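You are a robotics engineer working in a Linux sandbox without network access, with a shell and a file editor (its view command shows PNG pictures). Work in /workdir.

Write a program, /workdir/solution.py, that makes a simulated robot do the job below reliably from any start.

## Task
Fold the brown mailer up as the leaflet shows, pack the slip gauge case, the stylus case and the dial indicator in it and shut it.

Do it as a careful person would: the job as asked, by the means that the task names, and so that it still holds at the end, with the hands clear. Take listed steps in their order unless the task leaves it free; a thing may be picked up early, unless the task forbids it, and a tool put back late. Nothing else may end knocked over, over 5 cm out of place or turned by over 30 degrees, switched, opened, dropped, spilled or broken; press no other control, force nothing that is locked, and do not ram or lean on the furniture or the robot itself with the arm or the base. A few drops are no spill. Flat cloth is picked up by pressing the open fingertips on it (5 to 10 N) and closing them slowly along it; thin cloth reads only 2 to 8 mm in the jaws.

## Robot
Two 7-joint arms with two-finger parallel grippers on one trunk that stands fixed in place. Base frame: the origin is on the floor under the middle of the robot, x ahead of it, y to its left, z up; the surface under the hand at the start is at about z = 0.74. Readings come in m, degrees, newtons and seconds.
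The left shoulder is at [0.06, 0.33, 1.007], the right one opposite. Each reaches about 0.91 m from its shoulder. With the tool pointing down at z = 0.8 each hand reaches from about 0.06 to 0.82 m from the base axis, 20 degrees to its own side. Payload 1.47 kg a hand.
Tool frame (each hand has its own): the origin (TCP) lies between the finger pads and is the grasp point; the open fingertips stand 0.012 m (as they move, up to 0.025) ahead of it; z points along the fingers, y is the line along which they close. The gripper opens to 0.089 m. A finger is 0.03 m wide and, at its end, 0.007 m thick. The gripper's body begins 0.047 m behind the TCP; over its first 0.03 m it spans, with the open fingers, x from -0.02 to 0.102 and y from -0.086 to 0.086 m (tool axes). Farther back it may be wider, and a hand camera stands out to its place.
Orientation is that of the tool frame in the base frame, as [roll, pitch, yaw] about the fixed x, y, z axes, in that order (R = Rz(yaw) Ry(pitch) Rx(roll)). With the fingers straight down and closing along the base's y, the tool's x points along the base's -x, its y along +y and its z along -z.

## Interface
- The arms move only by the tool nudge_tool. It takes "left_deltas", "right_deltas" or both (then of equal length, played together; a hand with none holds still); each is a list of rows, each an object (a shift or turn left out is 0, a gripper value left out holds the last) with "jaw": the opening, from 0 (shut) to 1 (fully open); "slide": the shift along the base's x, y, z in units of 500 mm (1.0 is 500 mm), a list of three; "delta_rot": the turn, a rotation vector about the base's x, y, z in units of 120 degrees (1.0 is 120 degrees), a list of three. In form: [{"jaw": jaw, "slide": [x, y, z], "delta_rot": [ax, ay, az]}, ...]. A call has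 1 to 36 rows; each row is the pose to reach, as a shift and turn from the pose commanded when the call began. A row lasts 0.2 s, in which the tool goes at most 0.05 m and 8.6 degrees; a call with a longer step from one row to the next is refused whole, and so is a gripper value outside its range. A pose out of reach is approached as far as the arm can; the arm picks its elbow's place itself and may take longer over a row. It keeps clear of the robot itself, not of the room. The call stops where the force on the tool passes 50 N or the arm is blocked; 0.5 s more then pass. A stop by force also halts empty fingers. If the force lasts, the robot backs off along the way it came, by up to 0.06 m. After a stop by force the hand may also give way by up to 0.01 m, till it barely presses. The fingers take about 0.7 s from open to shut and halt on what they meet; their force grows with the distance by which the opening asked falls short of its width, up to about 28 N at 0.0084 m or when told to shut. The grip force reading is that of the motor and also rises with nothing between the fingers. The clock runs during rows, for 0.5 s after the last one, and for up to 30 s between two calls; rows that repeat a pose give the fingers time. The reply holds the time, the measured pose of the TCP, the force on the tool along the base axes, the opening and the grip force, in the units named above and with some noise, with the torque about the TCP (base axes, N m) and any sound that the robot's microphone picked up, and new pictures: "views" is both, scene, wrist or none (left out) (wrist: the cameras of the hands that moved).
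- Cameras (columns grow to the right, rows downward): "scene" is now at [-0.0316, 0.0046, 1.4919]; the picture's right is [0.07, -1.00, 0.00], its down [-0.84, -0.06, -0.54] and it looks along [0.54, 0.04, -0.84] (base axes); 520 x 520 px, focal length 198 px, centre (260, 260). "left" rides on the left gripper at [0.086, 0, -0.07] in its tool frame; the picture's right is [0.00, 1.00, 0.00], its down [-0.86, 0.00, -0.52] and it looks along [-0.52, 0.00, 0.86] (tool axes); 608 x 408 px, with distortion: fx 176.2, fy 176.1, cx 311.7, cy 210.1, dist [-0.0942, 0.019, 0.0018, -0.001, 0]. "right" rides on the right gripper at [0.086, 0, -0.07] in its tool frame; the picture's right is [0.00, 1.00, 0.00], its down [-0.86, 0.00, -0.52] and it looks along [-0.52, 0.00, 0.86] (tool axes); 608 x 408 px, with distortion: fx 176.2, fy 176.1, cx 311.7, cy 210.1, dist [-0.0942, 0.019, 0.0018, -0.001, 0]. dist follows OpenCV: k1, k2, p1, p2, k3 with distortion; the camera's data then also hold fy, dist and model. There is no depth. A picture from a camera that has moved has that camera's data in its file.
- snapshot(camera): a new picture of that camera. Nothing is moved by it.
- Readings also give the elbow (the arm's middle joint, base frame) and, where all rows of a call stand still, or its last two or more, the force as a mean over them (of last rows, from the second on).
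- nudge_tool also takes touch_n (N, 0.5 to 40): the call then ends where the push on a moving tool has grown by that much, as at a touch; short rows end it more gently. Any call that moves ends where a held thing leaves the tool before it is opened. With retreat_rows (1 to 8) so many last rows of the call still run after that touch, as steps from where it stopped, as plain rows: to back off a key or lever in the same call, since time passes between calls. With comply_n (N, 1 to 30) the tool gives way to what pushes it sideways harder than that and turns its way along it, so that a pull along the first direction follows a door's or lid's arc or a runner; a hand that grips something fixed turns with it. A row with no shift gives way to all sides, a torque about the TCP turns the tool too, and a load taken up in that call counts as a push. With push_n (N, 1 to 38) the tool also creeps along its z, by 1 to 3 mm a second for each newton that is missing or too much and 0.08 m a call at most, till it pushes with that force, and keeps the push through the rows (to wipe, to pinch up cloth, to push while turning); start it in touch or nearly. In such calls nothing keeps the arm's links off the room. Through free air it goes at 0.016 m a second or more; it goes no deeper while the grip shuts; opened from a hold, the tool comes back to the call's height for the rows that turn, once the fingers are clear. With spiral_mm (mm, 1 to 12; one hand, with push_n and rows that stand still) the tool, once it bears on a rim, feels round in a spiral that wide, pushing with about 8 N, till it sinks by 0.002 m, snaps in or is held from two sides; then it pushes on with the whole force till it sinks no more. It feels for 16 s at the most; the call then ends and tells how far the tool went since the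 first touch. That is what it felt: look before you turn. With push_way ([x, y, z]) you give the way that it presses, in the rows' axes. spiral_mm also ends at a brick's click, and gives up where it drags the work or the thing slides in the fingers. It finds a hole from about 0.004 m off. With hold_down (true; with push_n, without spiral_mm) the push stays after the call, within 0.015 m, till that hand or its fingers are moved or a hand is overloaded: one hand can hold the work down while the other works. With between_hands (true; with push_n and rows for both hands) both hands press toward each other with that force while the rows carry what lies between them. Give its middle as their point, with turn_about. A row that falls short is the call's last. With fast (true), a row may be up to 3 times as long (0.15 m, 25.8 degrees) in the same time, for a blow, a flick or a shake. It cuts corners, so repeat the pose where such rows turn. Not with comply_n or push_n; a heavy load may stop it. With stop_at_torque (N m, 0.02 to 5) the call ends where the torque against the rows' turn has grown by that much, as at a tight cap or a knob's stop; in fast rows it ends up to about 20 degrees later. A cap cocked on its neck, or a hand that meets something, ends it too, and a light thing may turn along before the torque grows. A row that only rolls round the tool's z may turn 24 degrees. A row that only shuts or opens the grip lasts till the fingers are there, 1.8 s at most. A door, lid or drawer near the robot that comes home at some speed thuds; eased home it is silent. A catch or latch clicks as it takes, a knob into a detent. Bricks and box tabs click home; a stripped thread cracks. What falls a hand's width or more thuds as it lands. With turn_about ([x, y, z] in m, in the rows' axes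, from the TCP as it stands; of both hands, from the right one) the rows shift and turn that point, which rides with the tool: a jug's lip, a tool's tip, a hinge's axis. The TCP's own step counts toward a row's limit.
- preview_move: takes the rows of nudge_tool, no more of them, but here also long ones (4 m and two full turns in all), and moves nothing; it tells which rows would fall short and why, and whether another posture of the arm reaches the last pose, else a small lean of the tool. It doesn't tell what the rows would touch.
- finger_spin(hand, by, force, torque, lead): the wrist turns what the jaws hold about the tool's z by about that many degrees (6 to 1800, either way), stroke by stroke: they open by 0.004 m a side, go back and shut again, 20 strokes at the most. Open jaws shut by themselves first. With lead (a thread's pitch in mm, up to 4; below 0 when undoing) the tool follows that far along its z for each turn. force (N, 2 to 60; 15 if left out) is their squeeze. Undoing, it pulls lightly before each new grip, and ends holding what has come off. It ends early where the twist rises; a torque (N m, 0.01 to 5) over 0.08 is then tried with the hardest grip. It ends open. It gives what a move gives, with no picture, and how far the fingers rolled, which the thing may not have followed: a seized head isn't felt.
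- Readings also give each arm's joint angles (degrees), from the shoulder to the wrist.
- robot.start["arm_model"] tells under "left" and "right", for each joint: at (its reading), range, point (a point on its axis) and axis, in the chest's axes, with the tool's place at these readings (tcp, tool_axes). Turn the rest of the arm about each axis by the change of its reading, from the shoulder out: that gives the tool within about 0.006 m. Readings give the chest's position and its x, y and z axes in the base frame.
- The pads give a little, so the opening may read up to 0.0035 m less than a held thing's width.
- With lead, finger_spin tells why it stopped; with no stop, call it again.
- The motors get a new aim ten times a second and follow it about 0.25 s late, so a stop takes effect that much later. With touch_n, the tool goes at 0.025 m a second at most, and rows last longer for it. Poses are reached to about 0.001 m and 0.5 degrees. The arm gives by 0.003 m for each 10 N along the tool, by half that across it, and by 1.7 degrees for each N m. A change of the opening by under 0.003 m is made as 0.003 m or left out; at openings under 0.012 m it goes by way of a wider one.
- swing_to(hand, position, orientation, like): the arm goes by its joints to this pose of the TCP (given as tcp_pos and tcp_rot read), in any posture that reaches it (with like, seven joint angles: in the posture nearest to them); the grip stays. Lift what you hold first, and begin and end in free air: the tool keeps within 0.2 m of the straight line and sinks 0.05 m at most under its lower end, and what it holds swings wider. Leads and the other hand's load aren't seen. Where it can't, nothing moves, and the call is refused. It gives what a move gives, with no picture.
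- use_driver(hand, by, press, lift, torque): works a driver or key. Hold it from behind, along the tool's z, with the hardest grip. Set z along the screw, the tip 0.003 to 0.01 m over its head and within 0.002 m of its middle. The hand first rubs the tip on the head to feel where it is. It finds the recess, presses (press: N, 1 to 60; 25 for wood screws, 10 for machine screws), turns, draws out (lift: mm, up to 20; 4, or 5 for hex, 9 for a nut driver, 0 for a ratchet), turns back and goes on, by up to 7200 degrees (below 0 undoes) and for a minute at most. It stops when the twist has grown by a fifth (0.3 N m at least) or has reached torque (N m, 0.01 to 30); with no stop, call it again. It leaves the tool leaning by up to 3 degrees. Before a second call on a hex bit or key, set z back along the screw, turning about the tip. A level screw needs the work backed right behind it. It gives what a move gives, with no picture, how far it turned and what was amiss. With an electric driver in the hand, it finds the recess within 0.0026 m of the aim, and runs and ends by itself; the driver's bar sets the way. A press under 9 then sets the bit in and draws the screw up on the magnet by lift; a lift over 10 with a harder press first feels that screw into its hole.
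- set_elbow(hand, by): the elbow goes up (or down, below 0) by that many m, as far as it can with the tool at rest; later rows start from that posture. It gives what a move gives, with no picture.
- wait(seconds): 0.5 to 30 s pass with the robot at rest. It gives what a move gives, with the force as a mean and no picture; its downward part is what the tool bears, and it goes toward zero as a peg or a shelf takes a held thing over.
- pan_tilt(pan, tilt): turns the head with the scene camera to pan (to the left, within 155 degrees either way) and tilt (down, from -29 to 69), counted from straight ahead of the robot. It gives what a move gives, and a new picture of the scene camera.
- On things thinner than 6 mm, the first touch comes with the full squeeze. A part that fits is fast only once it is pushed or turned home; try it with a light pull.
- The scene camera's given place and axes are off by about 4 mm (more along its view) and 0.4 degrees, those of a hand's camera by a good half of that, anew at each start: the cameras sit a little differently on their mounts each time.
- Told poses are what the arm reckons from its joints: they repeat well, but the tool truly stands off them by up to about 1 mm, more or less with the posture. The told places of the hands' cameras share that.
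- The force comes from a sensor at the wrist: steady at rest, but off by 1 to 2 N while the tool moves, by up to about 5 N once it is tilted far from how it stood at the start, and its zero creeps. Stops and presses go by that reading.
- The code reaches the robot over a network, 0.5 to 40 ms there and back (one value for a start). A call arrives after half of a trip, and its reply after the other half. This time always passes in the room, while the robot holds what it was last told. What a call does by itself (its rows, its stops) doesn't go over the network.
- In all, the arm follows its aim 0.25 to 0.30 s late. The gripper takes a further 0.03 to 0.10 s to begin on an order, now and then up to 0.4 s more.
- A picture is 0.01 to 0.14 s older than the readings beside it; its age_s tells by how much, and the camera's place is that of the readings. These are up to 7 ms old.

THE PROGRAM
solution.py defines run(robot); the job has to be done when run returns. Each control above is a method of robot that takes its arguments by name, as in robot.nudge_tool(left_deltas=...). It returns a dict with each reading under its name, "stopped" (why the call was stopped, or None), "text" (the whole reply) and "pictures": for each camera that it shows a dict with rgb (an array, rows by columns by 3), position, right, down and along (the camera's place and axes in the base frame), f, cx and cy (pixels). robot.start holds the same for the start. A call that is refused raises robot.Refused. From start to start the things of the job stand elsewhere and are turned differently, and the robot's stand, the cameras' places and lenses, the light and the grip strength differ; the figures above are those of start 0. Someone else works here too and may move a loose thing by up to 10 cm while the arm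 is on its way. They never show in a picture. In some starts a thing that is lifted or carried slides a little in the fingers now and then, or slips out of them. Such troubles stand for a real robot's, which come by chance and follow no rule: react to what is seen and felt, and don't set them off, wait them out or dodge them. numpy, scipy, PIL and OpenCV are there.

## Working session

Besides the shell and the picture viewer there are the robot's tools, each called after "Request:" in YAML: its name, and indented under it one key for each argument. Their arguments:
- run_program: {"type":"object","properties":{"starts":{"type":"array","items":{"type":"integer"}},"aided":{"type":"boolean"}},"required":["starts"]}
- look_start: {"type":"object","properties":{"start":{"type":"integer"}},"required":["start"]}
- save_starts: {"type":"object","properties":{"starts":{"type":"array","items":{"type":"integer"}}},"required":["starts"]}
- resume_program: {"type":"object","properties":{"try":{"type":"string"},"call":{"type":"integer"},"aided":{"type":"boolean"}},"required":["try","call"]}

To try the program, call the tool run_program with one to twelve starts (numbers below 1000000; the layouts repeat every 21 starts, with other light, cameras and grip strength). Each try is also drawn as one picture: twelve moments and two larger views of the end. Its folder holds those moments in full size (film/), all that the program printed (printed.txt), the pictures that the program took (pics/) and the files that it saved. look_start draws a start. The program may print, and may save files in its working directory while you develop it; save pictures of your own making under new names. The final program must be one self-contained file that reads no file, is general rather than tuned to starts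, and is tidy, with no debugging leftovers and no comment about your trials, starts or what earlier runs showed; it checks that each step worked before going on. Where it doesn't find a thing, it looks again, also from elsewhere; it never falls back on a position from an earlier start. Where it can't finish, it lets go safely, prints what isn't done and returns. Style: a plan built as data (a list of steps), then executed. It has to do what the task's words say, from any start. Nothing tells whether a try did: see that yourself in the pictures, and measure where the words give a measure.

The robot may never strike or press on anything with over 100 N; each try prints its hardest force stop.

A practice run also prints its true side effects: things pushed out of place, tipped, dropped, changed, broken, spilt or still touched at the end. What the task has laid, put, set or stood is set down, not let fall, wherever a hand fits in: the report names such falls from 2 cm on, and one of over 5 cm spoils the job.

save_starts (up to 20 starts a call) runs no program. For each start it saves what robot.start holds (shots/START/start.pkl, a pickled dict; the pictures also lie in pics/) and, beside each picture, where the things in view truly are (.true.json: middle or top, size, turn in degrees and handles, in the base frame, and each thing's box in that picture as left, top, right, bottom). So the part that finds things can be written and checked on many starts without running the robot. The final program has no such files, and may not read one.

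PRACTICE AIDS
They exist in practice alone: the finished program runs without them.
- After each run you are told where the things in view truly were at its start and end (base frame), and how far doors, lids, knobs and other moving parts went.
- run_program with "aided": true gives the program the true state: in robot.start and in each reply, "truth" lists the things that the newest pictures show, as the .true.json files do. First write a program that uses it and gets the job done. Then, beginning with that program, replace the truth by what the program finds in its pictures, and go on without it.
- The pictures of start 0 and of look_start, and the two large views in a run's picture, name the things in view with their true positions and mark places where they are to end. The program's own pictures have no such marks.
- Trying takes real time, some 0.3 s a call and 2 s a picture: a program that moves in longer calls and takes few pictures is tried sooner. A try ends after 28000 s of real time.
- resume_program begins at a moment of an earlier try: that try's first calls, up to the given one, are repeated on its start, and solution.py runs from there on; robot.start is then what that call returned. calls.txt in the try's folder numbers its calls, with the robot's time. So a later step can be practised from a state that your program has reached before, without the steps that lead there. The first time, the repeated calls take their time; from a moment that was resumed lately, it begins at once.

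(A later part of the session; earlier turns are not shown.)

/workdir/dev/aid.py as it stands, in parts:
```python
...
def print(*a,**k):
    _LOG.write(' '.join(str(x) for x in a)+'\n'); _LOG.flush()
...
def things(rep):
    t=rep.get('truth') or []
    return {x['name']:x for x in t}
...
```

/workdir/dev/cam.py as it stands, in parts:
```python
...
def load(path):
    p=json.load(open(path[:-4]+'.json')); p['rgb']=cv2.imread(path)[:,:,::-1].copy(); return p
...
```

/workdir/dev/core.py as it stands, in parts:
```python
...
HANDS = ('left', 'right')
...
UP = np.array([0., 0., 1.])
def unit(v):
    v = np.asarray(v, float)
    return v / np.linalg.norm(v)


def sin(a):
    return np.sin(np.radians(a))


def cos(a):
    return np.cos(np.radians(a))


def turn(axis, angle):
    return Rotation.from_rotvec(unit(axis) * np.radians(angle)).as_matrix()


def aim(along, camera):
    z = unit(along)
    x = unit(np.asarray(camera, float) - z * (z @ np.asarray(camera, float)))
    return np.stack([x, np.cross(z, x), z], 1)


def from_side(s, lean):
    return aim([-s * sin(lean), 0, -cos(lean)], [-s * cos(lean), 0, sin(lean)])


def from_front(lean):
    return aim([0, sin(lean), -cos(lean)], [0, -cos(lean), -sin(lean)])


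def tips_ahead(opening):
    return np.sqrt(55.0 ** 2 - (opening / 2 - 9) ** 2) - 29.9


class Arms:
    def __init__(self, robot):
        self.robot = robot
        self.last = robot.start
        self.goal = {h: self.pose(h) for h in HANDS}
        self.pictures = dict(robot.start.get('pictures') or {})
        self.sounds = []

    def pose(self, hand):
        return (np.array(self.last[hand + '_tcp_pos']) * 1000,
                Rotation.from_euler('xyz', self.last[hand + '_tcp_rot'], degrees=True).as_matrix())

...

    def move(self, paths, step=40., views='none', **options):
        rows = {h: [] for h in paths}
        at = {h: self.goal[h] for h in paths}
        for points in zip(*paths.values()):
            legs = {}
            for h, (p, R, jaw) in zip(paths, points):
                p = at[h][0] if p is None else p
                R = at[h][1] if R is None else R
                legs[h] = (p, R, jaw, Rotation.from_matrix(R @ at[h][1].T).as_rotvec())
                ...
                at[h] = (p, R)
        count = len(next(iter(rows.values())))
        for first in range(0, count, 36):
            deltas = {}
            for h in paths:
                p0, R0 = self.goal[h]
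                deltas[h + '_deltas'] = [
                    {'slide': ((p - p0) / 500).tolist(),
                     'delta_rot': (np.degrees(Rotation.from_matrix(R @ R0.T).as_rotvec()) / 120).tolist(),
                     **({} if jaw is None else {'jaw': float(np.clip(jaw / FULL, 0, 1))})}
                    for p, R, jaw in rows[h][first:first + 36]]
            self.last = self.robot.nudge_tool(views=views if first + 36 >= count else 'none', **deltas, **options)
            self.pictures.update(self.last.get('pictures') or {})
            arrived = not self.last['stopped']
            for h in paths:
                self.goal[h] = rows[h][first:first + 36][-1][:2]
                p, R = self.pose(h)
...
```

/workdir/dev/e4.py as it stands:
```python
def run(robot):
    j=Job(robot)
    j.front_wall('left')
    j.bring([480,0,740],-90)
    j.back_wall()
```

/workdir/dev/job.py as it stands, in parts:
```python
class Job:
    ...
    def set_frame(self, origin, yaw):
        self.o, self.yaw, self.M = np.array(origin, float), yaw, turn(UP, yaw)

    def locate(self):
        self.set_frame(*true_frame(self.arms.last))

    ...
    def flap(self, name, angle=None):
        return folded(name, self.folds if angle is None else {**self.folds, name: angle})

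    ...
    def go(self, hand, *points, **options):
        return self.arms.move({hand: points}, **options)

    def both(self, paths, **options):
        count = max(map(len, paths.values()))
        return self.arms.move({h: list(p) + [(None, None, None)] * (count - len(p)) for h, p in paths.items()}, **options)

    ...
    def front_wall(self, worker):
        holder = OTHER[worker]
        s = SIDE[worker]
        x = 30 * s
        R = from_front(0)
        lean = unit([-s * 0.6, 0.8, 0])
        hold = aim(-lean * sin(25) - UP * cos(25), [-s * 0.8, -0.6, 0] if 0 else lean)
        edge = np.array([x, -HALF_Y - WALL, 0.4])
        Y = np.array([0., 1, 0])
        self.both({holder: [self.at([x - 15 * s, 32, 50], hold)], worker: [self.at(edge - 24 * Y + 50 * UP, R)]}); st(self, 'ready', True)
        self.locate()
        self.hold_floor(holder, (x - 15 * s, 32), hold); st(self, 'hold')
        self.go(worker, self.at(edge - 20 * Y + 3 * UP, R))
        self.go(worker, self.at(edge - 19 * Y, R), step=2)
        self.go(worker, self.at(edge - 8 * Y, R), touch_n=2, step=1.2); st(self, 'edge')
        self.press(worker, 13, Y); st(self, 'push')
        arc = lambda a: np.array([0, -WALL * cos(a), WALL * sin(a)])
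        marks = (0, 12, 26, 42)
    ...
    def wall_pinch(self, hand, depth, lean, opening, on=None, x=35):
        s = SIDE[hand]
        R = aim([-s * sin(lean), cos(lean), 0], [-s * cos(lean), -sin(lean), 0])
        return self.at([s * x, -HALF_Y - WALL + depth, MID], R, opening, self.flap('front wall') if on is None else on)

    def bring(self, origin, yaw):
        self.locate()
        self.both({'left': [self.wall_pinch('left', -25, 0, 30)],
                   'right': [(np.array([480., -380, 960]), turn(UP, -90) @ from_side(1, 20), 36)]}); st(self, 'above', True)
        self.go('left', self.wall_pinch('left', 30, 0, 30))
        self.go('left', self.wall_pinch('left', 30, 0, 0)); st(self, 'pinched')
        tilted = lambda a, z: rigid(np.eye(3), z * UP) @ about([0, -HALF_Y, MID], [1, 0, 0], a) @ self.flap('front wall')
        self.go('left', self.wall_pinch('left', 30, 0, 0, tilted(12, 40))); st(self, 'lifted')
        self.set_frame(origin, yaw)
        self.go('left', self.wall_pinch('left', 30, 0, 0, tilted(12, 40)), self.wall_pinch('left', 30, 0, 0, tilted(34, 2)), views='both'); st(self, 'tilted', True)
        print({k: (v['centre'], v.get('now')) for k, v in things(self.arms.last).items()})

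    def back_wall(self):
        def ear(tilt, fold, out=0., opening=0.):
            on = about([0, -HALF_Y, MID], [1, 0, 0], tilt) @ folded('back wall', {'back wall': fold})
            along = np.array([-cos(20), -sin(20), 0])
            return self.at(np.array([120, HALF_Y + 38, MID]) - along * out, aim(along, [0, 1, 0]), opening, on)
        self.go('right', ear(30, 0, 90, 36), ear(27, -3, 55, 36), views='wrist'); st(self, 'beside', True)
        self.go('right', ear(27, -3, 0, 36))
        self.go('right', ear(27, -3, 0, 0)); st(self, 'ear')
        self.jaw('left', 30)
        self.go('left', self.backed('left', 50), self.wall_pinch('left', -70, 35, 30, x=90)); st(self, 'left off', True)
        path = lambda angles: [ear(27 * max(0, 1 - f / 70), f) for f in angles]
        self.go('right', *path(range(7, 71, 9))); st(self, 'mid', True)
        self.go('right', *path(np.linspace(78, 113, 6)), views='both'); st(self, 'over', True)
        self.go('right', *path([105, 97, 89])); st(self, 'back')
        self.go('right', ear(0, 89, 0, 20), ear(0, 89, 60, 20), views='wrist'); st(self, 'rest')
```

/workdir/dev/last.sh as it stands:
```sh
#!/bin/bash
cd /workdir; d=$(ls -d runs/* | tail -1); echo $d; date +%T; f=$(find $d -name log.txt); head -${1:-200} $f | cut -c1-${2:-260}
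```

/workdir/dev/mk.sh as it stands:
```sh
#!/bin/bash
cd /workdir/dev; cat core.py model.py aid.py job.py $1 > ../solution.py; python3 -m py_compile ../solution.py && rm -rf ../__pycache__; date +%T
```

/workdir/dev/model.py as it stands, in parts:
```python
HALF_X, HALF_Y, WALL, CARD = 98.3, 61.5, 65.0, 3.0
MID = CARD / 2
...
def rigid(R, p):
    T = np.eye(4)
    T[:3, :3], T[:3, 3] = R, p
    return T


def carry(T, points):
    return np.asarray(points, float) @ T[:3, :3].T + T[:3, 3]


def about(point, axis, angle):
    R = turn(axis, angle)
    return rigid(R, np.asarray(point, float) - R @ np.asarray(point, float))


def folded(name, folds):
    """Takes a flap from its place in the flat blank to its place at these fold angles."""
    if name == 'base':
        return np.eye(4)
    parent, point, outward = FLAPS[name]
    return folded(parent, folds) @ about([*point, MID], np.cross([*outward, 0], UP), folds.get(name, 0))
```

Request:
run_program:
  starts: [10]
  aided: true

```text
start 10: the program crashed; ended at 34 s after 20 calls; force stops 0; side effects: none; picture: runs/011_start10/film.png
truly, at the start (base frame, m): brown mailer middle [0.538, 0.05, 0.741], turned -105.0 degrees; slip gauge case middle [0.395, -0.307, 0.749], turned 161.0 degrees; brown mailer inside top [0.542, 0.049, 0.743], turned -105.0 degrees; stylus case middle [0.561, -0.338, 0.748], turned 43.0 degrees; dial indicator middle [0.404, 0.35, 0.748], turned 21.0 degrees; brown mailer right inner wall middle [0.485, -0.145, 0.741], turned to 0.0 degrees (shut 90.0, open 0.0); brown mailer right wall top middle [0.494, -0.111, 0.741], turned to 0.0 degrees (shut 90.0, open 0.0); brown mailer front wall middle [0.447, 0.075, 0.741], turned to 0.0 degrees (shut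 90.0, open 0.0); brown mailer left front ear middle [0.48, 0.193, 0.741], turned to -0.0 degrees (shut 90.0, open 0.0); brown mailer right outer wall middle [0.504, -0.076, 0.741], turned to 0.0 degrees (shut 90.0, open 0.0); brown mailer right front ear middle [0.416, -0.044, 0.741], turned to -0.0 degrees (shut 90.0, open 0.0); brown mailer left outer wall middle [0.572, 0.177, 0.741], turned to 0.0 degrees (shut 90.0, open 0.0); brown mailer left wall top middle [0.581, 0.211, 0.741], turned to 0.0 degrees (shut 90.0, open 0.0); brown mailer right back ear middle [0.595, -0.092, 0.741], turned to 0.0 degrees (shut 90.0, open 0.0); brown mailer left inner wall middle [0.59, 0.246, 0.741], turned to 0.0 degrees (shut 90.0, open 0.0); brown mailer back wall middle [0.629, 0.026, 0.741], turned to -0.0 degrees (shut 90.0, open 0.0)
truly, at the end (base frame, m): brown mailer middle [0.567, 0.04, 0.742], turned -105.0 degrees; slip gauge case middle [0.395, -0.307, 0.749], turned 161.0 degrees; brown mailer inside top [0.571, 0.039, 0.743], turned -105.0 degrees; stylus case middle [0.561, -0.338, 0.748], turned 43.0 degrees; dial indicator middle [0.404, 0.35, 0.748], turned 21.0 degrees; brown mailer front wall middle [0.477, 0.064, 0.742], turned to -0.0 degrees (shut 90.0, open 0.0); brown mailer right front ear middle [0.447, -0.055, 0.742], turned to 0.0 degrees (shut 90.0, open 0.0); brown mailer right outer wall middle [0.534, -0.087, 0.742], turned to 0.0 degrees (shut 90.0, open 0.0); brown mailer left front ear middle [0.509, 0.182, 0.742], turned to 0.0 degrees (shut 90.0, open 0.0); brown mailer right wall top middle [0.525, -0.121, 0.742], turned to -0.0 degrees (shut 90.0, open 0.0); brown mailer right inner wall middle [0.516, -0.155, 0.742], turned to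 -0.0 degrees (shut 90.0, open 0.0); brown mailer left outer wall middle [0.601, 0.167, 0.742], turned to 0.0 degrees (shut 90.0, open 0.0); brown mailer back wall middle [0.658, 0.016, 0.741], turned to 0.0 degrees (shut 90.0, open 0.0); brown mailer right back ear middle [0.626, -0.102, 0.742], turned to 0.0 degrees (shut 90.0, open 0.0); brown mailer left wall top middle [0.61, 0.202, 0.742], turned to -0.0 degrees (shut 90.0, open 0.0); brown mailer left inner wall middle [0.619, 0.236, 0.742], turned to 0.0 degrees (shut 90.0, open 0.0)
truly, parts that move: brown mailer right inner wall turns from 90 (shut) to 0 (open) degrees: 0 at the start, 0 to 0 on the way, -0 at the end; brown mailer right wall top turns from 90 (shut) to 0 (open) degrees: 0 at the start, 0 to 0 on the way, -0 at the end; brown mailer front wall turns from 90 (shut) to 0 (open) degrees: 0 at the start, 0 to 0 on the way, -0 at the end; brown mailer left front ear turns from 90 (shut) to 0 (open) degrees: -0 at the start, -0 to -0 on the way, 0 at the end; brown mailer right outer wall turns from 90 (shut) to 0 (open) degrees: 0 at the start, 0 to 0 on the way, 0 at the end; brown mailer right front ear turns from 90 (shut) to 0 (open) degrees: -0 at the start, -0 to -0 on the way, 0 at the end; brown mailer left outer wall turns from 90 (shut) to 0 (open) degrees: 0 at the start, 0 to 0 on the way, 0 at the end; brown mailer left wall top turns from 90 (shut) to 0 (open) degrees: 0 at the start, 0 to 0 on the way, -0 at the end
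Traceback (most recent call last):
  File "solution.py", line 303, in run
    j.bring([480,0,740],-90)
    ~~~~~~~^^^^^^^^^^^^^^^^^
  File "solution.py", line 283, in bring
    print({k: (v['centre'], v.get('now')) for k, v in things(self.arms.last).items()})
               ~^^^^^^^^^^
KeyError: 'centre'
```

```bash
cd /workdir; ./dev/last.sh 60 420
```

```text
runs/011_start10
09:03:43
SHORT right [-65.7 -96.8 102.5] 58.1 [148.0, -103.2, -61.9, 107.7, -87.5, 105.7, -175.6]
SHORT left [ 19.    6.8 101.9] 6.5 [54.1, -7.6, -23.8, 133.3, -3.8, 54.0, -155.9]
ready t3 L(-41.6,-134.0,152.3) F(-0.1,0.4,-0.2) w0 q[54,-8,-24,133,-4,54,-156] R(95.5,-0.7,151.2) F(0.2,-0.1,-0.2) w0 q[148,-103,-62,108,-88,106,-176] B(0,0,1) y-105 t0  right hand out of reach, approached as far as the arm can: row 9 (row 9: joint 7 at its end (1 is at the shoulder); short by 0.005 m and 2.0 degrees)
SHORT right [-65.9 -97.  140.6] 58.2 [148.0, -103.1, -61.9, 107.7, -87.5, 105.8, -175.5]
SHORT right [-16.  -20.5  32.1] 13.3 [150.6, -107.5, -58.2, 107.9, -91.4, 110.2, -175.3]
hold t6 L(-41.4,-133.9,152.5) F(-0.0,0.4,-0.2) w0 R(94.6,-2.8,142.3) F(0.1,0.1,0.1) w0 B(0,0,1) y-105 t0  right hand out of reach, approached as far as the arm can: row 2 (row 2: joint 7 at its end (1 is at the shoulder); short by 0.0 m and 0.0 degrees)
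edge t10 L(-30.0,-140.9,0.1) F(0.1,0.0,0.0) w0 R(94.7,-3.1,141.2) F(-0.1,0.1,0.1) w0 B(-0,2,2) y-105 t0  
push t12 L(-30.0,-114.7,0.6) F(0.2,-0.5,-0.2) w0 R(94.4,-3.4,134.4) F(-0.1,-0.0,0.2) w0 B(1,27,2) y-106 t0  
arc t13 L(-29.5,-91.2,14.0) F(0.2,0.1,-0.2) w0 R(94.3,-3.4,134.4) F(-0.2,-0.1,0.1) w0 B(2,31,2) y-105 t0  
arc t15 L(-29.9,-66.9,23.1) F(0.3,0.1,-0.4) w0 R(94.4,-3.3,134.5) F(-0.2,-0.1,0.2) w0 B(2,31,2) y-105 t0  
arc t16 L(-29.4,-44.5,31.6) F(-0.0,0.1,-0.1) w0 R(94.4,-3.3,134.4) F(-0.3,-0.1,0.2) w0 B(2,31,2) y-105 t0  
off t19 L(-29.8,-149.9,20.1) F(0.0,0.2,-0.2) w0 R(94.3,-3.4,134.5) F(-0.2,-0.1,0.2) w0 B(2,31,2) y-105 t0  
over t22 L(-30.1,-55.7,47.0) F(-0.1,0.2,0.0) w0 R(94.3,-3.4,134.5) F(-0.3,0.0,0.2) w0 B(2,31,2) y-105 t0  
rest t23 L(-30.7,-94.4,94.7) F(-0.2,-0.1,-0.4) w0 R(94.4,-3.3,134.4) F(-0.4,-0.1,0.2) w0 B(2,31,2) y-105 t0  
SHORT right [ -18.1  155.4 -121.9] 0.0 [148.6, -105.4, -60.1, 108.2, -89.1, 108.0, -175.5]
above t29 L(-34.9,-61.3,91.5) F(-0.3,0.3,-0.2) w30 q[55,19,-29,115,12,49,-86] R(421.1,19.5,196.8) F(-0.2,0.1,-0.2) w36 q[94,-94,-62,119,-63,104,-49] B(0,-0,2) y-105 t0  
pinched t31 L(-35.7,-61.2,36.8) F(-0.1,0.1,-0.1) w0 R(420.9,19.7,196.9) F(-0.0,0.1,-0.1) w36 B(0,-0,2) y-105 t0  
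lifted t32 L(-34.8,-68.3,76.1) F(-0.1,-0.2,0.0) w0 R(420.7,19.6,196.9) F(0.0,0.0,-0.1) w36 B(0,-0,2) y-105 t0  
tilted t34 L(-35.2,-80.4,32.5) F(0.0,0.0,-0.1) w0 q[95,13,-50,145,-78,15,32] R(371.8,-0.8,196.9) F(-0.1,-0.1,0.0) w36 q[94,-94,-62,118,-63,104,-50] B(-40,87,2) y-105 t0  
```

```bash
cd /workdir; python3 -c "
import pickle,json
s=pickle.load(open('shots/10/start.pkl','rb'))
print([k for k in s])
m=s['arm_model']
for h in ('left','right'):
  print(h); 
  for k,v in m[h].items():
    if isinstance(v,list) and isinstance(v[0],dict):
      for j in v: print('  ',j)
    else: print('  ',k,v)
print({k:v for k,v in m.items() if k not in('left','right')})
for n in range(20):
  s=pickle.load(open(f'shots/{n}/start.pkl','rb')); print(n,s['left_joint angles'],s['right_joint angles'],s['left_tcp_pos'],s['right_tcp_pos'],s['chest position'])
"; grep -h "q\[" runs/0{05,06,07,08,09,10,11}*/log.txt | head -0
```

```text
['stopped', 'text', 't', 'left_tcp_pos', 'left_tcp_rot', 'left_contact_force', 'left_ft_torque', 'left_gripper_width', 'left_gripper_force', 'left_joint angles', 'left_elbow', 'right_tcp_pos', 'right_tcp_rot', 'right_contact_force', 'right_ft_torque', 'right_gripper_width', 'right_gripper_force', 'right_joint angles', 'right_elbow', 'chest position', 'chest axes', 'head pan, tilt', 'pictures', 'arm_model']
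left
   at [53.19, -10.39, -23.81, 113.74, -4.28, 75.84, -149.13]
   range [[-175.0, 175.0], [-116.0, 118.0], [-175.0, 175.0], [-3.0, 181.0], [-175.0, 175.0], [-95.0, 178.0], [-175.0, 175.0]]
   point [[0.06, 0.33, 0.0], [0.06, 0.33, 0.0], [0.0283, 0.3723, 0.2882], [0.0736, 0.3472, 0.2969], [0.3781, 0.1725, 0.2879], [0.3781, 0.1725, 0.2879], [0.4434, 0.1336, 0.1909]]
   axis [[0.0, 0.0, -1.0], [0.8006, 0.5992, 0.0], [0.1081, -0.1444, -0.9836], [0.4946, 0.8661, -0.0728], [-0.8329, 0.4962, 0.2449], [0.5117, 0.8592, -0.0005], [0.0004, 0.0003, 1.0]]
   slides [False, False, False, False, False, False, False]
   tcp [0.4433, 0.1336, 0.0411]
   tool_axes [[-1.0, -0.0017, 0.0004], [-0.0017, 1.0, -0.0003], [-0.0004, -0.0003, -1.0]]
right
   at [82.51, -23.64, -49.31, 118.89, -18.25, 77.62, -140.26]
   range [[-175.0, 175.0], [-116.0, 118.0], [-175.0, 175.0], [-3.0, 181.0], [-175.0, 175.0], [-95.0, 178.0], [-175.0, 175.0]]
   point [[0.06, -0.33, 0.0], [0.06, -0.33, 0.0], [0.0447, -0.4465, 0.2684], [0.0882, -0.4206, 0.2821], [0.3732, -0.2154, 0.2809], [0.3732, -0.2154, 0.2809], [0.4318, -0.1669, 0.1839]]
   axis [[0.0, 0.0, 1.0], [-0.9915, 0.1304, 0.0], [-0.0523, -0.3975, 0.9161], [-0.5558, 0.7737, 0.304], [0.7517, 0.6239, -0.2137], [-0.639, 0.7692, -0.002], [0.0018, -0.0012, -1.0]]
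   slides [False, False, False, False, False, False, False]
   tcp [0.4321, -0.1671, 0.0341]
   tool_axes [[-1.0, 0.0003, -0.0018], [0.0003, 1.0, -0.0012], [0.0018, -0.0012, -1.0]]
{}
0 [40.2, -12.9, -13.5, 116.1, -3.1, 76.5, -152.3] [79.3, -33.4, -45.8, 120.7, -23.4, 84.5, -138.9] [0.4358, 0.1546, 1.052] [0.4126, -0.2101, 1.0631] [0.0002, -0.0002, 1.0071]
1 [41.0, -10.2, -13.1, 117.3, -2.4, 72.7, -151.2] [79.1, -35.2, -47.4, 126.1, -25.6, 80.4, -137.9] [0.4412, 0.138, 1.0293] [0.4102, -0.2144, 1.032] [-0.0, 0.0, 1.0069]
2 [28.0, -2.2, 3.3, 117.2, 0.1, 64.9, -148.8] [88.9, -46.1, -51.2, 116.7, -34.3, 95.3, -135.5] [0.4533, 0.0912, 0.98] [0.421, -0.2616, 1.0825] [-0.0002, 0.0001, 1.0071]
3 [29.0, 2.9, 6.8, 106.4, -0.5, 70.7, -144.3] [-91.5, -22.3, 72.1, 120.5, 22.9, 68.3, 150.4] [0.4602, 0.0438, 1.0105] [0.4932, -0.4165, 0.9772] [0.0002, -0.0, 1.007]
4 [36.0, -26.7, -16.5, 127.0, -7.5, 78.8, -157.4] [20.5, 1.3, 5.9, 114.2, -0.2, 64.5, -153.5] [0.3966, 0.2377, 1.0538] [0.4878, -0.118, 0.9743] [0.0003, -0.0, 1.0071]
5 [88.5, -28.7, -67.3, 124.2, -28.0, 70.2, -145.6] [48.9, -17.5, -11.3, 118.0, -3.4, 79.3, -141.3] [0.4735, 0.2467, 0.9746] [0.3777, -0.1027, 1.067] [-0.0, 0.0001, 1.0072]
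6 [40.0, -13.1, -13.5, 115.1, -3.1, 77.7, -152.4] [76.3, -37.9, -43.4, 122.9, -25.1, 86.9, -139.1] [0.4355, 0.1569, 1.0597] [0.4, -0.2322, 1.0663] [-0.0001, 0.0001, 1.0071]
7 [32.0, -6.5, -2.6, 113.2, -0.3, 73.4, -150.6] [68.7, -18.1, -50.9, 119.8, -14.7, 72.4, -156.3] [0.4488, 0.1131, 1.0331] [0.4734, -0.2472, 1.0167] [-0.0001, 0.0, 1.007]
8 [39.0, -16.0, -14.6, 124.1, -4.2, 71.5, -153.7] [82.3, -25.3, -49.4, 120.7, -19.5, 77.2, -139.9] [0.4274, 0.1777, 1.0205] [0.4284, -0.1734, 1.0346] [-0.0001, 0.0001, 1.0067]
9 [39.6, -15.0, -14.3, 120.0, -3.8, 74.5, -153.1] [77.3, -25.4, -62.7, 122.8, -23.7, 71.0, -154.8] [0.4309, 0.1691, 1.0395] [0.4793, -0.2897, 0.9915] [0.0001, -0.0, 1.0071]
10 [53.2, -10.4, -23.8, 113.7, -4.3, 75.8, -149.1] [82.5, -23.6, -49.3, 118.9, -18.3, 77.6, -140.3] [0.4433, 0.1338, 1.0482] [0.4322, -0.1671, 1.0412] [0.0001, -0.0, 1.0071]
11 [39.8, -13.3, -1.6, 114.3, -0.4, 79.0, -141.7] [89.0, -27.4, -78.8, 117.2, -28.5, 71.0, -158.3] [0.3837, 0.0778, 1.0683] [0.5155, -0.3349, 0.9778] [0.0, 0.0001, 1.0071]
12 [64.7, -14.8, -39.7, 110.5, -9.5, 81.0, -152.5] [75.0, -13.5, -45.1, 123.2, -10.4, 66.7, -145.2] [0.4595, 0.1912, 1.0771] [0.441, -0.1414, 0.9885] [-0.0, -0.0001, 1.0069]
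13 [20.9, 4.0, 15.2, 110.5, -1.4, 65.6, -143.4] [-63.3, -15.5, 45.3, 121.2, 11.7, 70.3, 156.9] [0.4608, 0.0444, 0.9784] [0.4706, -0.4264, 1.0081] [0.0001, -0.0001, 1.0072]
14 [38.5, -17.3, -15.2, 127.2, -4.8, 69.5, -154.4] [77.2, -38.3, -43.0, 120.3, -25.1, 89.6, -138.9] [0.4235, 0.1875, 1.0079] [0.3991, -0.2347, 1.0825] [-0.0002, 0.0002, 1.0069]
15 [13.2, 18.6, 25.7, 84.3, -8.2, 78.8, -140.7] [-69.3, -24.8, 34.1, 122.2, 13.6, 79.0, 139.5] [0.5273, 0.0145, 1.0323] [0.3945, -0.5044, 1.0532] [0.0, -0.0002, 1.007]
16 [26.9, -1.6, 4.5, 117.8, 0.1, 63.8, -148.7] [-86.3, -24.9, 76.1, 117.0, 25.6, 71.2, 159.7] [0.454, 0.0894, 0.9729] [0.5117, -0.3301, 0.9869] [-0.0, 0.0001, 1.007]
17 [48.9, -10.4, -20.2, 115.0, -3.6, 74.7, -149.8] [80.8, -31.2, -46.9, 119.7, -22.4, 83.4, -138.9] [0.4429, 0.1358, 1.0419] [0.4179, -0.1991, 1.0607] [0.0001, -0.0001, 1.007]
18 [39.5, -10.6, -13.2, 124.9, -2.7, 65.5, -152.3] [78.3, -35.3, -45.3, 122.5, -24.4, 84.4, -138.8] [0.4376, 0.1503, 0.9854] [0.4082, -0.218, 1.0579] [-0.0, -0.0001, 1.0072]
19 [48.9, -10.2, -20.1, 115.3, -3.6, 74.3, -149.9] [82.7, -23.2, -51.9, 125.2, -19.2, 70.7, -140.0] [0.4428, 0.1352, 1.0393] [0.4315, -0.1687, 0.998] [0.0, -0.0001, 1.0069]
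```

```bash
cd /workdir/dev; cat > kin.py <<'EOF'


class Linkage:
    """The kinematics of one arm, in mm and degrees."""

    def __init__(self, start, hand):
        model = start['arm_model'][hand]
        chest = rigid(np.array(start['chest axes']).T, np.array(start['chest position']) * 1000)
        self.at = np.array(model['at'])
        self.low, self.high = np.array(model['range']).T
        self.points = carry(chest, np.array(model['point']) * 1000)
        self.axes = np.array([chest[:3, :3] @ unit(a) for a in model['axis']])
        self.cross = np.array([np.cross(np.eye(3), a) for a in self.axes])
        tool = Rotation.from_matrix(np.array(model['tool_axes']).T).as_matrix()
        self.tool = chest @ rigid(tool, np.array(model['tcp']) * 1000)

    def forward(self, q):
        """The tool's pose, and a point and the direction of each joint's axis."""
        a = np.radians(q - self.at)[:, None, None]
        turns = np.eye(3) + np.sin(a) * self.cross + (1 - np.cos(a)) * self.cross @ self.cross
        R, p, points, axes = np.eye(3), np.zeros(3), [], []
        for point, axis, step in zip(self.points, self.axes, turns):
            points.append(R @ point + p)
            axes.append(R @ axis)
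            R = R @ step
            p = points[-1] - R @ point
        return R @ self.tool[:3, 3] + p, R @ self.tool[:3, :3], np.array(points), np.array(axes)

    def solve(self, q, p, R, rounds=12):
        """The posture nearest to q that reaches the pose, and by how much it misses."""
        for _ in range(rounds):
            here, facing, points, axes = self.forward(q)
            error = np.concatenate([(p - here) / 300, Rotation.from_matrix(R @ facing.T).as_rotvec()])
            miss = np.linalg.norm(error)
            if miss < 1e-3:
                break
            J = np.hstack([np.cross(axes, here - points) / 300, axes]).T
            for _ in range(2):
                step = np.degrees(J.T @ np.linalg.solve(J @ J.T + 1e-3 * np.eye(6), error * min(1, 0.4 / miss)))
                blocked = ((q <= self.low) & (step < 0)) | ((q >= self.high) & (step > 0))
                if not blocked.any():
                    break
                J = J * ~blocked
            q = np.clip(q + step, self.low, self.high)
        return q, miss
EOF
cat > t_kin.py <<'EOF'
exec(open('core.py').read()+open('model.py').read()+open('kin.py').read())
import pickle,time
np.set_printoptions(precision=0,suppress=True,linewidth=200)
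s=pickle.load(open('../shots/10/start.pkl','rb'))
K={h:Linkage(s,h) for h in HANDS}
def follow(h,q,poses):
    p0,R0=K[h].forward(q)[:2]
    for p,R in poses:
        v=Rotation.from_matrix(R@R0.T).as_rotvec(); n=int(max(np.linalg.norm(p-p0)/40,np.degrees(np.linalg.norm(v))/8.3))+1
        for k in range(1,n+1):
            q,m=K[h].solve(q,p0+(p-p0)*k/n,Rotation.from_rotvec(v*k/n).as_matrix()@R0)
        p0,R0=p,R
        print(h,q,round(m,3))
    return q
def at(o,yaw,tip,R,op=0):
    M=turn(UP,yaw);R=M@R
    return np.array(o)+M@np.array(tip,float)-R[:,2]*tips_ahead(op),R
for h in HANDS:
    q=np.array(s[h+'_joint angles']); print(K[h].forward(q)[0],s[h+'_tcp_pos'],K[h].forward(q)[2][3],s[h+'_elbow'])
t=time.time()
o0=[538,50,740];o1=[483,15,740]
q=follow('left',np.array(s['left_joint angles']),[at(o0,-105,[0,0,80],from_front(0),88),at(o0,-105,[0,0,3],from_front(0),88),at([470,0,740],-90,[0,0,30],from_front(0),88),at(o1,-97,[-10,-20,50],from_front(32))])
print('real [87,18,-52,140,-58,3,-89]')
R=aim([0,0,-1],[.32,.95,0])
q=follow('right',np.array(s['right_joint angles']),[(np.array([450.,-300,950]),turn(UP,-90)@from_side(1,0)),at(o1,-97,[126,250,60],R),at(o1,-97,[115,208,84],R),at(o1,-97,[230,230,130],from_side(1,20)),at(o1,-97,[170,205,17],from_side(1,68)),at(o1,-97,[122,41,140],from_side(1,68))])
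print('real [38,60,-43,61,38,72,26] ... [-6,53,-2,90,77,74,-141] [-3,14,3,132,82,67,-143]',time.time()-t)
EOF
python3 t_kin.py
```

```text
[ 444.  134. 1049.] [0.4433, 0.1338, 1.0482] [  74.  347. 1304.] [0.073, 0.347, 1.3038]
[ 432. -167. 1041.] [0.4322, -0.1671, 1.0412] [  88. -420. 1289.] [0.0881, -0.4209, 1.2891]
left [  50.   27.  -22.  107.   13.   49. -173.] 0.0
left [  47.   35.  -17.  108.   16.   40. -175.] 0.001
left [  59.   28.  -21.  115.   15.   40. -152.] 0.0
left [ 101.   24.  -61.  144.  -20.   -2. -119.] 0.0
real [87,18,-52,140,-58,3,-89]
right [ 56. -21. -48. 134. -18.  62. -71.] 0.0
right [ 40.  61. -46.  61.  41.  73.  24.] 0.0
right [ 49.  53. -49.  75.  40.  70.  24.] 0.0
right [  22.   36.  -29.   86.   40.   66. -103.] 0.0
right [  -2.   54.   -7.   89.   80.   77. -142.] 0.0
right [   5.   14.   -6.  132.   83.   70. -144.] 0.0
real [38,60,-43,61,38,72,26] ... [-6,53,-2,90,77,74,-141] [-3,14,3,132,82,67,-143] 0.09905505180358887
```

```bash
cd /workdir/dev; cat >> kin.py <<'EOF'

    def follow(self, q, poses):
        """The postures through which the arm passes along these poses, or None if it cannot."""
        passed = []
        for p, R in between(self.forward(q)[:2], poses, 60, 15):
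            q, miss = self.solve(q, p, R)
            if miss > 0.01:
                return None
            passed.append(q)
        return np.array(passed)

    def margin(self, postures):
        return np.minimum(postures - self.low, self.high - postures).min()

    def postures(self, poses):
        """Postures at the first pose from which the others can be followed, the best first."""
        found = []
        for swivel in (-20, -50, 10, -80, 40):
            for roll in (-120, 0, 120):
                q, miss = self.solve(np.array([20. - swivel, 5, swivel, 115, 0, 65, roll]), *poses[0], rounds=40)
                passed = self.follow(q, poses) if miss < 0.01 else None
                if passed is not None:
                    found.append((min(self.margin(passed), 20) - 0.1 * abs(q[2] + 20) - 0.05 * abs(q[4]), q))
        return [q for score, q in sorted(found, key=lambda f: -f[0])]


def between(start, poses, step, twist):
    p0, R0 = start
    for p, R in poses:
        v = Rotation.from_matrix(R @ R0.T).as_rotvec()
        n = max(1, int(np.ceil(max(np.linalg.norm(p - p0) / step, np.degrees(np.linalg.norm(v)) / twist))))
        for k in range(1, n + 1):
            yield p0 + (p - p0) * k / n, Rotation.from_rotvec(v * k / n).as_matrix() @ R0
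        p0, R0 = p, R
EOF
python3 - <<'EOF'
s=open('core.py').read()
s=s.replace("""        self.sounds = []
""","""        self.links = {h: Linkage(START or robot.start, h) for h in HANDS}
""")
s=s.replace("""    def move(self, paths""","""    def joints(self, hand):
        return np.array(self.last[hand + '_joint angles'])

    def prepare(self, hand, points, always=False):
        \"\"\"Swings the arm into a posture from which it can follow these poses, unless it is in one.\"\"\"
        link, poses = self.links[hand], [point[:2] for point in points]
        passed = link.follow(self.joints(hand), poses)
        if passed is not None and link.margin(passed) > 5 and not always:
            return True
        p, R = poses[0]
        for q in link.postures(poses)[:4]:
            try:
                t = self.last['t']
                self.last = self.robot.swing_to(hand=hand, position=(p / 1000).tolist(), like=q.tolist(),
                                                orientation=Rotation.from_matrix(R).as_euler('xyz', degrees=True).tolist())
                print('SWING', hand, q.round(), self.joints(hand), self.last['t'] - t)
            except self.robot.Refused as e:
                print('REFUSED', e)
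                continue
            self.goal[hand] = self.pose(hand)
            return not self.last['stopped']
        return False

    def move(self, paths""")
open('core.py','w').write(s)
import pickle
st=pickle.load(open('../shots/10/start.pkl','rb'))
open('aid.py','a').write('START='+repr({k:st[k] for k in('arm_model','chest axes','chest position')})+'\n')
s=open('job.py').read()
s=s.replace("""        lean = unit([-s * 0.6, 0.8, 0])
        hold = aim(-lean * sin(25) - UP * cos(25), [-s * 0.8, -0.6, 0] if 0 else lean)
""","""        lean = unit([-s * 0.6, 0.8, 0])
        hold = aim(-lean * sin(25) - UP * cos(25), [-s * 0.8, -0.6, 0])
""")
s=s.replace("""        self.both({holder: [self.at([x - 15 * s, 32, 50], hold)], worker""","""        self.arms.prepare(holder, [self.at([x - 60 * s, 80, 150], hold), self.at([x - 15 * s, 32, 10], hold)])
        self.arms.prepare(worker, [self.at(edge + 150 * UP, R), self.at(edge - 20 * Y, R), self.at(edge + 70 * Y + 45 * UP, R)])
        self.both({holder: [self.at([x - 15 * s, 32, 50], hold)], worker""")
s=s.replace("        print({k: (v['centre'], v.get('now')) for k, v in things(self.arms.last).items()})\n","        print({k[13:]: (self.M.T @ (np.array(v['centre']) * 1000 - self.o)).round() for k, v in things(self.arms.last).items() if 'back' in k or 'tuck' in k})\n")
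open('job.py','w').write(s)
EOF
sed -i 's/cat core.py model.py aid.py job.py/cat core.py model.py kin.py aid.py job.py/' mk.sh; ./mk.sh e4.py
cat > mock.py <<'EOF'
"""kinematic stand-in for the robot: python3 mock.py START"""
import sys,pickle,json,os,numpy as np
from scipy.spatial.transform import Rotation
os.makedirs('/tmp/mock',exist_ok=True); os.chdir('/tmp/mock')
G={}
exec(open('/workdir/solution.py').read(),G)
class Mock:
    class Refused(Exception): pass
    def __init__(s,n):
        s.start=pickle.load(open(f'/workdir/shots/{n}/start.pkl','rb'))
        t=json.load(open(f'/workdir/shots/{n}/pics/000_scene.true.json')); s.start['truth']=t if isinstance(t,list) else t['things']
        s.K={h:G['Linkage'](s.start,h) for h in('left','right')}
        s.q={h:np.array(s.start[h+'_joint angles']) for h in s.K}; s.w={h:.0888 for h in s.K}; s.t=0; s.hist=[]
    def reply(s):
        r=dict(s.start); r['t']=s.t; r['text']=''; r['pictures']={}
        for h in s.K:
            p,R=s.K[h].forward(s.q[h])[:2]
            r[h+'_tcp_pos']=(p/1000).tolist(); r[h+'_tcp_rot']=Rotation.from_matrix(R).as_euler('xyz',degrees=True).tolist()
            r[h+'_joint angles']=s.q[h].round(1).tolist(); r[h+'_gripper_width']=s.w[h]
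        return r
    def nudge_tool(s,left_deltas=None,right_deltas=None,**k):
        for h,rows in(('left',left_deltas),('right',right_deltas)):
            if not rows: continue
            p0,R0=s.K[h].forward(s.q[h])[:2]; assert len(rows)<=36
            for r in rows:
                s.q[h],m=s.K[h].solve(s.q[h],p0+np.array(r['slide'])*500,Rotation.from_rotvec(np.radians(np.array(r['delta_rot'])*120)).as_matrix()@R0,20)
                if 'jaw' in r: s.w[h]=r['jaw']*.0888
                if s.K[h].margin(s.q[h])<1: G['print']('LIMIT',h,s.q[h].round())
        s.t+=.2*len(left_deltas or right_deltas)+.5
        return s.reply()
    def swing_to(s,hand,position,orientation,like=None):
        s.q[hand]=np.array(like); s.t+=4; return s.reply()
if __name__=='__main__':
    G['run'](Mock(int(sys.argv[1]))); print(open('log.txt').read())
EOF
python3 mock.py 10 | grep -E "q\[|SHORT|LIMIT|SWING" | cut -c1-250
```

```text
09:05:42
SWING right [ 32.  44. -18.  65.  36.  83. 152.] [ 32.1  44.4 -17.7  64.8  36.   83.3 152.4] 4.0
SWING left [ 110.  -22.  -75.  131.  -25.   58. -145.] [ 110.4  -21.6  -75.   130.6  -24.8   57.8 -144.8] 4
ready t9 L(-30.1,-150.7,50.3) F(0.0,0.0,0.0) w0 q[131,-16,-100,142,-26,38,-144] R(-15.0,32.0,50.0) F(0.0,0.0,0.0) w0 q[38,48,-15,75,39,69,151] B(0,0,1) y-105 t0  
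LIMIT right [ 32.  19. -32. 105.  36.  74. 175.]
LIMIT right [ 54.  25. -62. 107.  46.  80. 174.]
LIMIT right [ 63.  34. -78. 109.  54.  87. 175.]
LIMIT right [ 66.  48. -91. 109.  64.  98. 175.]
LIMIT right [  63.   69. -104.  110.   78.  117.  175.]
LIMIT right [  61.   77. -108.  112.   80.  125.  175.]
LIMIT right [  64.   83. -112.  113.   80.  128.  175.]
LIMIT right [  66.   92. -106.  113.   70.  133.  175.]
LIMIT right [  63.   90. -114.  118.   73.  130.  175.]
LIMIT right [  70.   87. -107.  115.   59.  123.  175.]
LIMIT right [  65.  100. -102.  112.   47.  132.  175.]
SHORT right [-133.6   30.4  -93.5] 54.7 [64.7, 99.9, -101.5, 112.5, 46.9, 131.8, 175.0]
above t34 L(-35.0,-61.6,91.6) F(0.0,0.0,0.0) w30 q[161,-17,-131,122,-17,48,-64] R(440.9,-98.5,110.8) F(0.0,0.0,0.0) w36 q[65,100,-102,112,47,132,175] B(0,0,1) y-105 t0  
LIMIT left [ 175.   -7. -132.  142.  -45.   26.   -9.]
LIMIT left [ 175.   -9. -131.  143.  -70.   26.   15.]
LIMIT left [ 175.  -14. -128.  144.  -90.   34.   35.]
tilted t39 L(-35.0,-81.2,32.7) F(0.0,0.0,0.0) w0 q[175,-14,-128,144,-90,34,35] R(349.8,-152.1,110.8) F(0.0,0.0,0.0) w36 q[65,100,-102,112,47,132,175] B(-50,58,1) y-105 t0  
LIMIT right [  55.  106. -107.  103.   52.  144.  175.]
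LIMIT right [  45.  113. -115.   93.   58.  159.  175.]
LIMIT right [  33.  118. -127.   83.   66.  173.  175.]
LIMIT right [  30.  118. -128.   81.   66.  178.  175.]
LIMIT right [  31.  118. -123.   84.   63.  178.  175.]
LIMIT right [  32.  118. -118.   87.   61.  178.  175.]
LIMIT right [  33.  118. -114.   89.   59.  178.  175.]
LIMIT right [  33.  118. -110.   92.   57.  178.  175.]
LIMIT right [  33.  118. -106.   94.   55.  178.  175.]
LIMIT right [  34.  118. -103.   97.   53.  178.  175.]
LIMIT right [ 37. 118. -99.  97.  48. 178. 175.]
SHORT right [-231.5 -115.8    8. ] 19.5 [36.6, 118.0, -99.1, 96.7, 47.9, 178.0, 175.0]
beside t41 L(-35.0,-81.2,32.7) F(0.0,0.0,0.0) w0 q[175,-14,-128,144,-90,34,35] R(291.3,-138.2,86.8) F(0.0,0.0,0.0) w36 q[37,118,-99,97,48,178,175] B(-50,58,1) y-105 t0  
LIMIT right [ 38. 118. -98.  98.  48. 178. 175.]
LIMIT right [ 39. 118. -98.  99.  48. 178. 175.]
LIMIT right [ 40. 118. -98.  99.  48. 178. 175.]
LIMIT right [ 41. 118. -97. 100.  48. 178. 175.]
LIMIT right [ 41. 118. -97. 100.  48. 178. 175.]
LIMIT right [ 42. 118. -97. 101.  48. 178. 175.]
LIMIT right [ 42. 118. -96. 101.  48. 178. 175.]
SHORT right [-226.2 -143.6   12.7] 20.2 [42.3, 118.0, -96.4, 100.8, 47.7, 178.0, 175.0]
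LIMIT right [ 42. 118. -96. 101.  48. 178. 175.]
LIMIT right [ 42. 118. -96. 101.  48. 178. 175.]
LIMIT right [ 42. 118. -96. 101.  48. 178. 175.]
LIMIT right [ 42. 118. -96. 101.  48. 178. 175.]
LIMIT right [ 42. 118. -96. 101.  48. 178. 175.]
LIMIT right [ 42. 118. -96. 101.  48. 178. 175.]
LIMIT right [ 42. 118. -96. 101.  48. 178. 175.]
SHORT right [-226.2 -143.6   12.7] 20.2 [42.3, 118.0, -96.4, 100.8, 47.7, 178.0, 175.0]
LIMIT left [ 175.  -14. -128.  144.  -90.   34.   35.]
LIMIT left [ 175.    9. -132.  154.  -50.   10.    2.]
LIMIT left [ 175.   13. -128.  159.   14.    5.  -56.]
LIMIT left [ 175.   14. -139.  151.   56.   26. -102.]
left off t48 L(-90.0,-61.7,136.7) F(0.0,0.0,0.0) w30 q[170,9,-151,144,56,47,-111] R(267.6,-150.4,84.1) F(0.0,0.0,0.0) w0 q[42,118,-96,101,48,178,175] B(-50,58,1) y-105 t0  
LIMIT right [ 42. 118. -97. 101.  49. 178. 175.]
LIMIT right [ 42. 118. -97. 102.  49. 178. 175.]
LIMIT right [ 43. 118. -97. 102.  50. 178. 175.]
LIMIT right [ 43. 118. -97. 102.  51. 178. 175.]
LIMIT right [ 43. 118. -98. 103.  52. 178. 175.]
LIMIT right [ 43. 118. -98. 103.  54. 178. 175.]
LIMIT right [ 43. 118. -98. 103.  55. 178. 175.]
LIMIT right [ 43. 118. -98. 105.  60. 178. 175.]
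LIMIT right [ 43. 118. -99. 107.  66. 178. 175.]
LIMIT right [ 44. 118. -99. 109.  72. 178. 175.]
LIMIT right [ 44. 118. -99. 111.  77. 178. 175.]
LIMIT right [ 45. 118. -98. 113.  82. 178. 175.]
LIMIT right [ 44. 106. -93. 113.  81. 178. 175.]
LIMIT right [ 65.  47. -32.  77.  29. 113. 175.]
SHORT right [-225.5  165.3   80.7] 126.5 [65.2, 46.7, -31.6, 77.4, 29.3, 113.0, 175.0]
mid t51 L(-90.0,-61.7,136.7) F(0.0,0.0,0.0) w30 q[170,9,-151,144,56,47,-111] R(-14.4,-165.1,110.1) F(0.0,0.0,0.0) w0 q[65,47,-32,77,29,113,175] B(-50,58,1) y-105 t0  
LIMIT right [ 65.  50. -39.  77.  37. 116. 175.]
LIMIT right [ 65.  55. -47.  77.  45. 120. 175.]
LIMIT right [ 65.  60. -56.  77.  54. 125. 175.]
LIMIT right [ 66.  68. -67.  77.  66. 133. 175.]
LIMIT right [ 66.  87. -90.  78.  90. 151. 175.]
LIMIT right [  67.  101. -103.   79.  104.  164.  175.]
LIMIT right [ 65.  67. -68.  79.  68. 132. 175.]
LIMIT right [ 63.  90. -88.  94.  92. 153. 175.]
LIMIT right [-113. -116.   40.   87.  144.  178.  175.]
LIMIT right [-112.  -46.  125.   85.   53.  112.  175.]
LIMIT right [-175.  -78.  173.   56. -114.  -95.   45.]
LIMIT right [-175.  -78.  167.   60. -106.  -95.   45.]
LIMIT right [-175.  -76.  164.   67. -100.  -93.   45.]
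LIMIT right [-175.  -74.  162.   73.  -94.  -91.   45.]
LIMIT right [-174.  -71.  162.   80.  -93.  -89.   34.]
LIMIT right [-174.  -68.  162.   87.  -92.  -87.   24.]
LIMIT right [-174.  -66.  163.   92.  -90.  -86.   14.]
LIMIT right [-174.  -65.  163.   97.  -88.  -85.    3.]
LIMIT right [-175.  -64.  164.  102.  -85.  -85.   -7.]
over t56 L(-90.0,-61.7,136.7) F(0.0,0.0,0.0) w30 q[170,9,-151,144,56,47,-111] R(120.0,46.6,36.5) F(0.0,0.0,0.0) w0 q[-174,-64,164,102,-85,-85,-7] B(-50,58,1) y-105 t0  
LIMIT right [-174.  -65.  163.   97.  -88.  -85.    5.]
LIMIT right [-175.  -66.  163.   91.  -91.  -86.   17.]
LIMIT right [-175.  -69.  163.   84.  -93.  -87.   29.]
LIMIT right [-175.  -69.  162.   84.  -93.  -87.   29.]
LIMIT right [-175.  -69.  158.   84.  -93.  -92.   29.]
LIMIT right [-175.  -68.  154.   84.  -93.  -95.   28.]
```

```bash
cd /workdir/dev; python3 - <<'EOF'
s=open('job.py').read()
a=s.index("    def bring(self"); b=s.index("    def back_wall")
s=s[:a]+'''    def bring(self, origin, yaw):
        self.locate()
        tilted = lambda a, z: rigid(np.eye(3), z * UP) @ about([0, -HALF_Y, MID], [1, 0, 0], a) @ self.flap('front wall')
        grip = lambda depth, opening, on=None: self.wall_pinch('left', depth, 0, opening, on)
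        high, above, around, shut, lifted = grip(-80, 30), grip(-20, 30), grip(30, 30), grip(30, 0), grip(30, 0, tilted(12, 40))
        self.set_frame(origin, yaw)
        way = [grip(30, 0, tilted(12, 40)), grip(30, 0, tilted(34, 2))]
        self.arms.prepare('right', [self.ear_pinch(30, 0, 170, 36), self.ear_pinch(27, 0), self.ear_pinch(0, 70), self.ear_pinch(0, 113)], True)
        self.arms.prepare('left', [high, around, *way], True)
        self.go('left', above, around); st(self, 'around', True)
        self.go('left', shut); st(self, 'pinched')
        self.go('left', lifted, *way, views='both'); st(self, 'tilted', True)
        print({k[13:]: (self.M.T @ (np.array(v['centre']) * 1000 - self.o)).round() for k, v in things(self.arms.last).items() if 'back' in k or 'tuck' in k})

    def ear_pinch(self, tilt, fold, out=0., opening=0.):
        on = about([0, -HALF_Y, MID], [1, 0, 0], tilt) @ folded('back wall', {'back wall': fold})
        along = np.array([-cos(20), -sin(20), 0])
        return self.at(np.array([120, HALF_Y + 38, MID]) - along * out, aim(along, [0, 1, 0]), opening, on)

'''+s[b:]
a=s.index("        def ear(tilt"); b=s.index("        self.go('right', ear(30")
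s=s[:a]+"        ear = self.ear_pinch\n"+s[b:]
open('job.py','w').write(s)
EOF
./mk.sh e4.py; python3 mock.py 10 | grep -E "q\[|SHORT|LIMIT|SWING" | sed -E 's/F\([^)]*\)//g' | cut -c1-200 | head -20
```

```text
09:06:04
SWING right [ 32.  44. -18.  65.  36.  83. 152.] [ 32.1  44.4 -17.7  64.8  36.   83.3 152.4] 4.0
SWING left [ 110.  -22.  -75.  131.  -25.   58. -145.] [ 110.4  -21.6  -75.   130.6  -24.8   57.8 -144.8] 4
ready t9 L(-30.1,-150.7,50.3)  w0 q[131,-16,-100,142,-26,38,-144] R(-15.0,32.0,50.0)  w0 q[38,48,-15,75,39,69,151] B(0,0,1) y-105 t0  
SWING right [ 131.  -80. -121.   64.   11.   95.  -53.] [ 130.9  -80.  -121.4   64.2   11.3   95.4  -52.7] 4.0
SWING left [ 46.   7. -18. 119.   3.  55. -79.] [ 45.5   6.7 -17.8 118.8   2.5  54.8 -78.7] 4.0
around t40 L(-100.1,7.3,36.5)  w30 q[44,18,-16,125,8,38,-83] R(279.7,128.3,111.1)  w0 q[131,-80,-121,64,11,95,-53] B(-50,58,1) y-105 t0  
tilted t43 L(-35.0,-81.1,32.5)  w0 q[71,9,-25,144,-82,20,34] R(279.7,128.3,111.1)  w0 q[131,-80,-121,64,11,95,-53] B(-50,58,1) y-105 t0  
beside t44 L(-35.0,-81.1,32.5)  w0 q[71,9,-25,144,-82,20,34] R(171.7,100.0,80.4)  w36 q[132,-78,-122,83,14,79,-51] B(-50,58,1) y-105 t0  
left off t48 L(-89.9,-61.6,136.5)  w30 q[97,-37,-78,148,-7,29,-66] R(120.0,82.8,72.8)  w0 q[133,-78,-121,91,16,70,-52] B(-50,58,1) y-105 t0  
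mid t50 L(-89.9,-61.6,136.5)  w30 q[97,-37,-78,148,-7,29,-66] R(120.0,74.5,37.2)  w0 q[122,-79,-115,110,3,45,-89] B(-50,58,1) y-105 t0  
over t52 L(-89.9,-61.6,136.5)  w30 q[97,-37,-78,148,-7,29,-66] R(120.0,46.6,36.5)  w0 q[107,-86,-113,131,-13,21,-122] B(-50,58,1) y-105 t0  
```

```bash
cd /workdir/dev; python3 - <<'EOF'
s=open('job.py').read()
s=s.replace("[-s * 0.8, -0.6, 0])","[-s, 0.2, 0])")
s=s.replace("""        self.arms.prepare(holder, [self.at([x - 60""","""        hold = aim(-lean * sin(25) - UP * cos(25), [s * 0.8, 0.6, 0])
        self.arms.prepare(holder, [self.at([x - 60""")
open('job.py','w').write(s)
s=open('kin.py').read()
s=s.replace("min(self.margin(passed), 20) - 0.1 * abs(q[2] + 20) - 0.05 * abs(q[4])","min(self.margin(passed), 12) - 0.1 * abs(q[2] + 20)")
open('kin.py','w').write(s)
EOF
./mk.sh e4.py; python3 mock.py 10 | grep -E "q\[|SHORT|LIMIT|SWING" | sed -E 's/F\([^)]*\)//g' | cut -c1-200 | head -20
```

```text
09:06:20
SWING left [ 110.  -22.  -75.  131.  -25.   58. -145.] [ 110.4  -21.6  -75.   130.6  -24.8   57.8 -144.8] 4.0
ready t8 L(-30.0,-150.6,50.4)  w0 q[130,-17,-100,141,-27,39,-143] R(-15.1,32.2,49.8)  w0 q[57,58,-49,72,65,82,-38] B(0,0,1) y-105 t0  
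SWING right [-11.  67. -18.  59.  71. 121. -77.] [-11.   66.5 -18.4  59.2  71.4 121.  -76.8] 4.0
SWING left [ 46.   7. -18. 119.   3.  55. -79.] [ 45.5   6.7 -17.8 118.8   2.5  54.8 -78.7] 4.0
around t39 L(-100.1,7.3,36.5)  w30 q[44,18,-16,125,8,38,-83] R(279.7,128.3,111.1)  w0 q[-11,66,-18,59,71,121,-77] B(-50,58,1) y-105 t0  
tilted t42 L(-35.0,-81.1,32.5)  w0 q[71,9,-25,144,-82,20,34] R(279.7,128.3,111.1)  w0 q[-11,66,-18,59,71,121,-77] B(-50,58,1) y-105 t0  
beside t43 L(-35.0,-81.1,32.5)  w0 q[71,9,-25,144,-82,20,34] R(171.7,100.0,80.5)  w36 q[1,60,-17,78,74,112,-78] B(-50,58,1) y-105 t0  
left off t47 L(-89.9,-61.6,136.5)  w30 q[97,-37,-78,148,-7,29,-66] R(120.0,82.8,72.8)  w0 q[6,57,-16,85,76,106,-80] B(-50,58,1) y-105 t0  
mid t49 L(-89.9,-61.6,136.5)  w30 q[97,-37,-78,148,-7,29,-66] R(120.0,74.5,37.2)  w0 q[11,46,-17,104,80,88,-130] B(-50,58,1) y-105 t0  
over t51 L(-89.9,-61.6,136.5)  w30 q[97,-37,-78,148,-7,29,-66] R(120.0,46.5,36.4)  w0 q[56,66,-65,127,122,118,-172] B(-50,58,1) y-105 t0  
```

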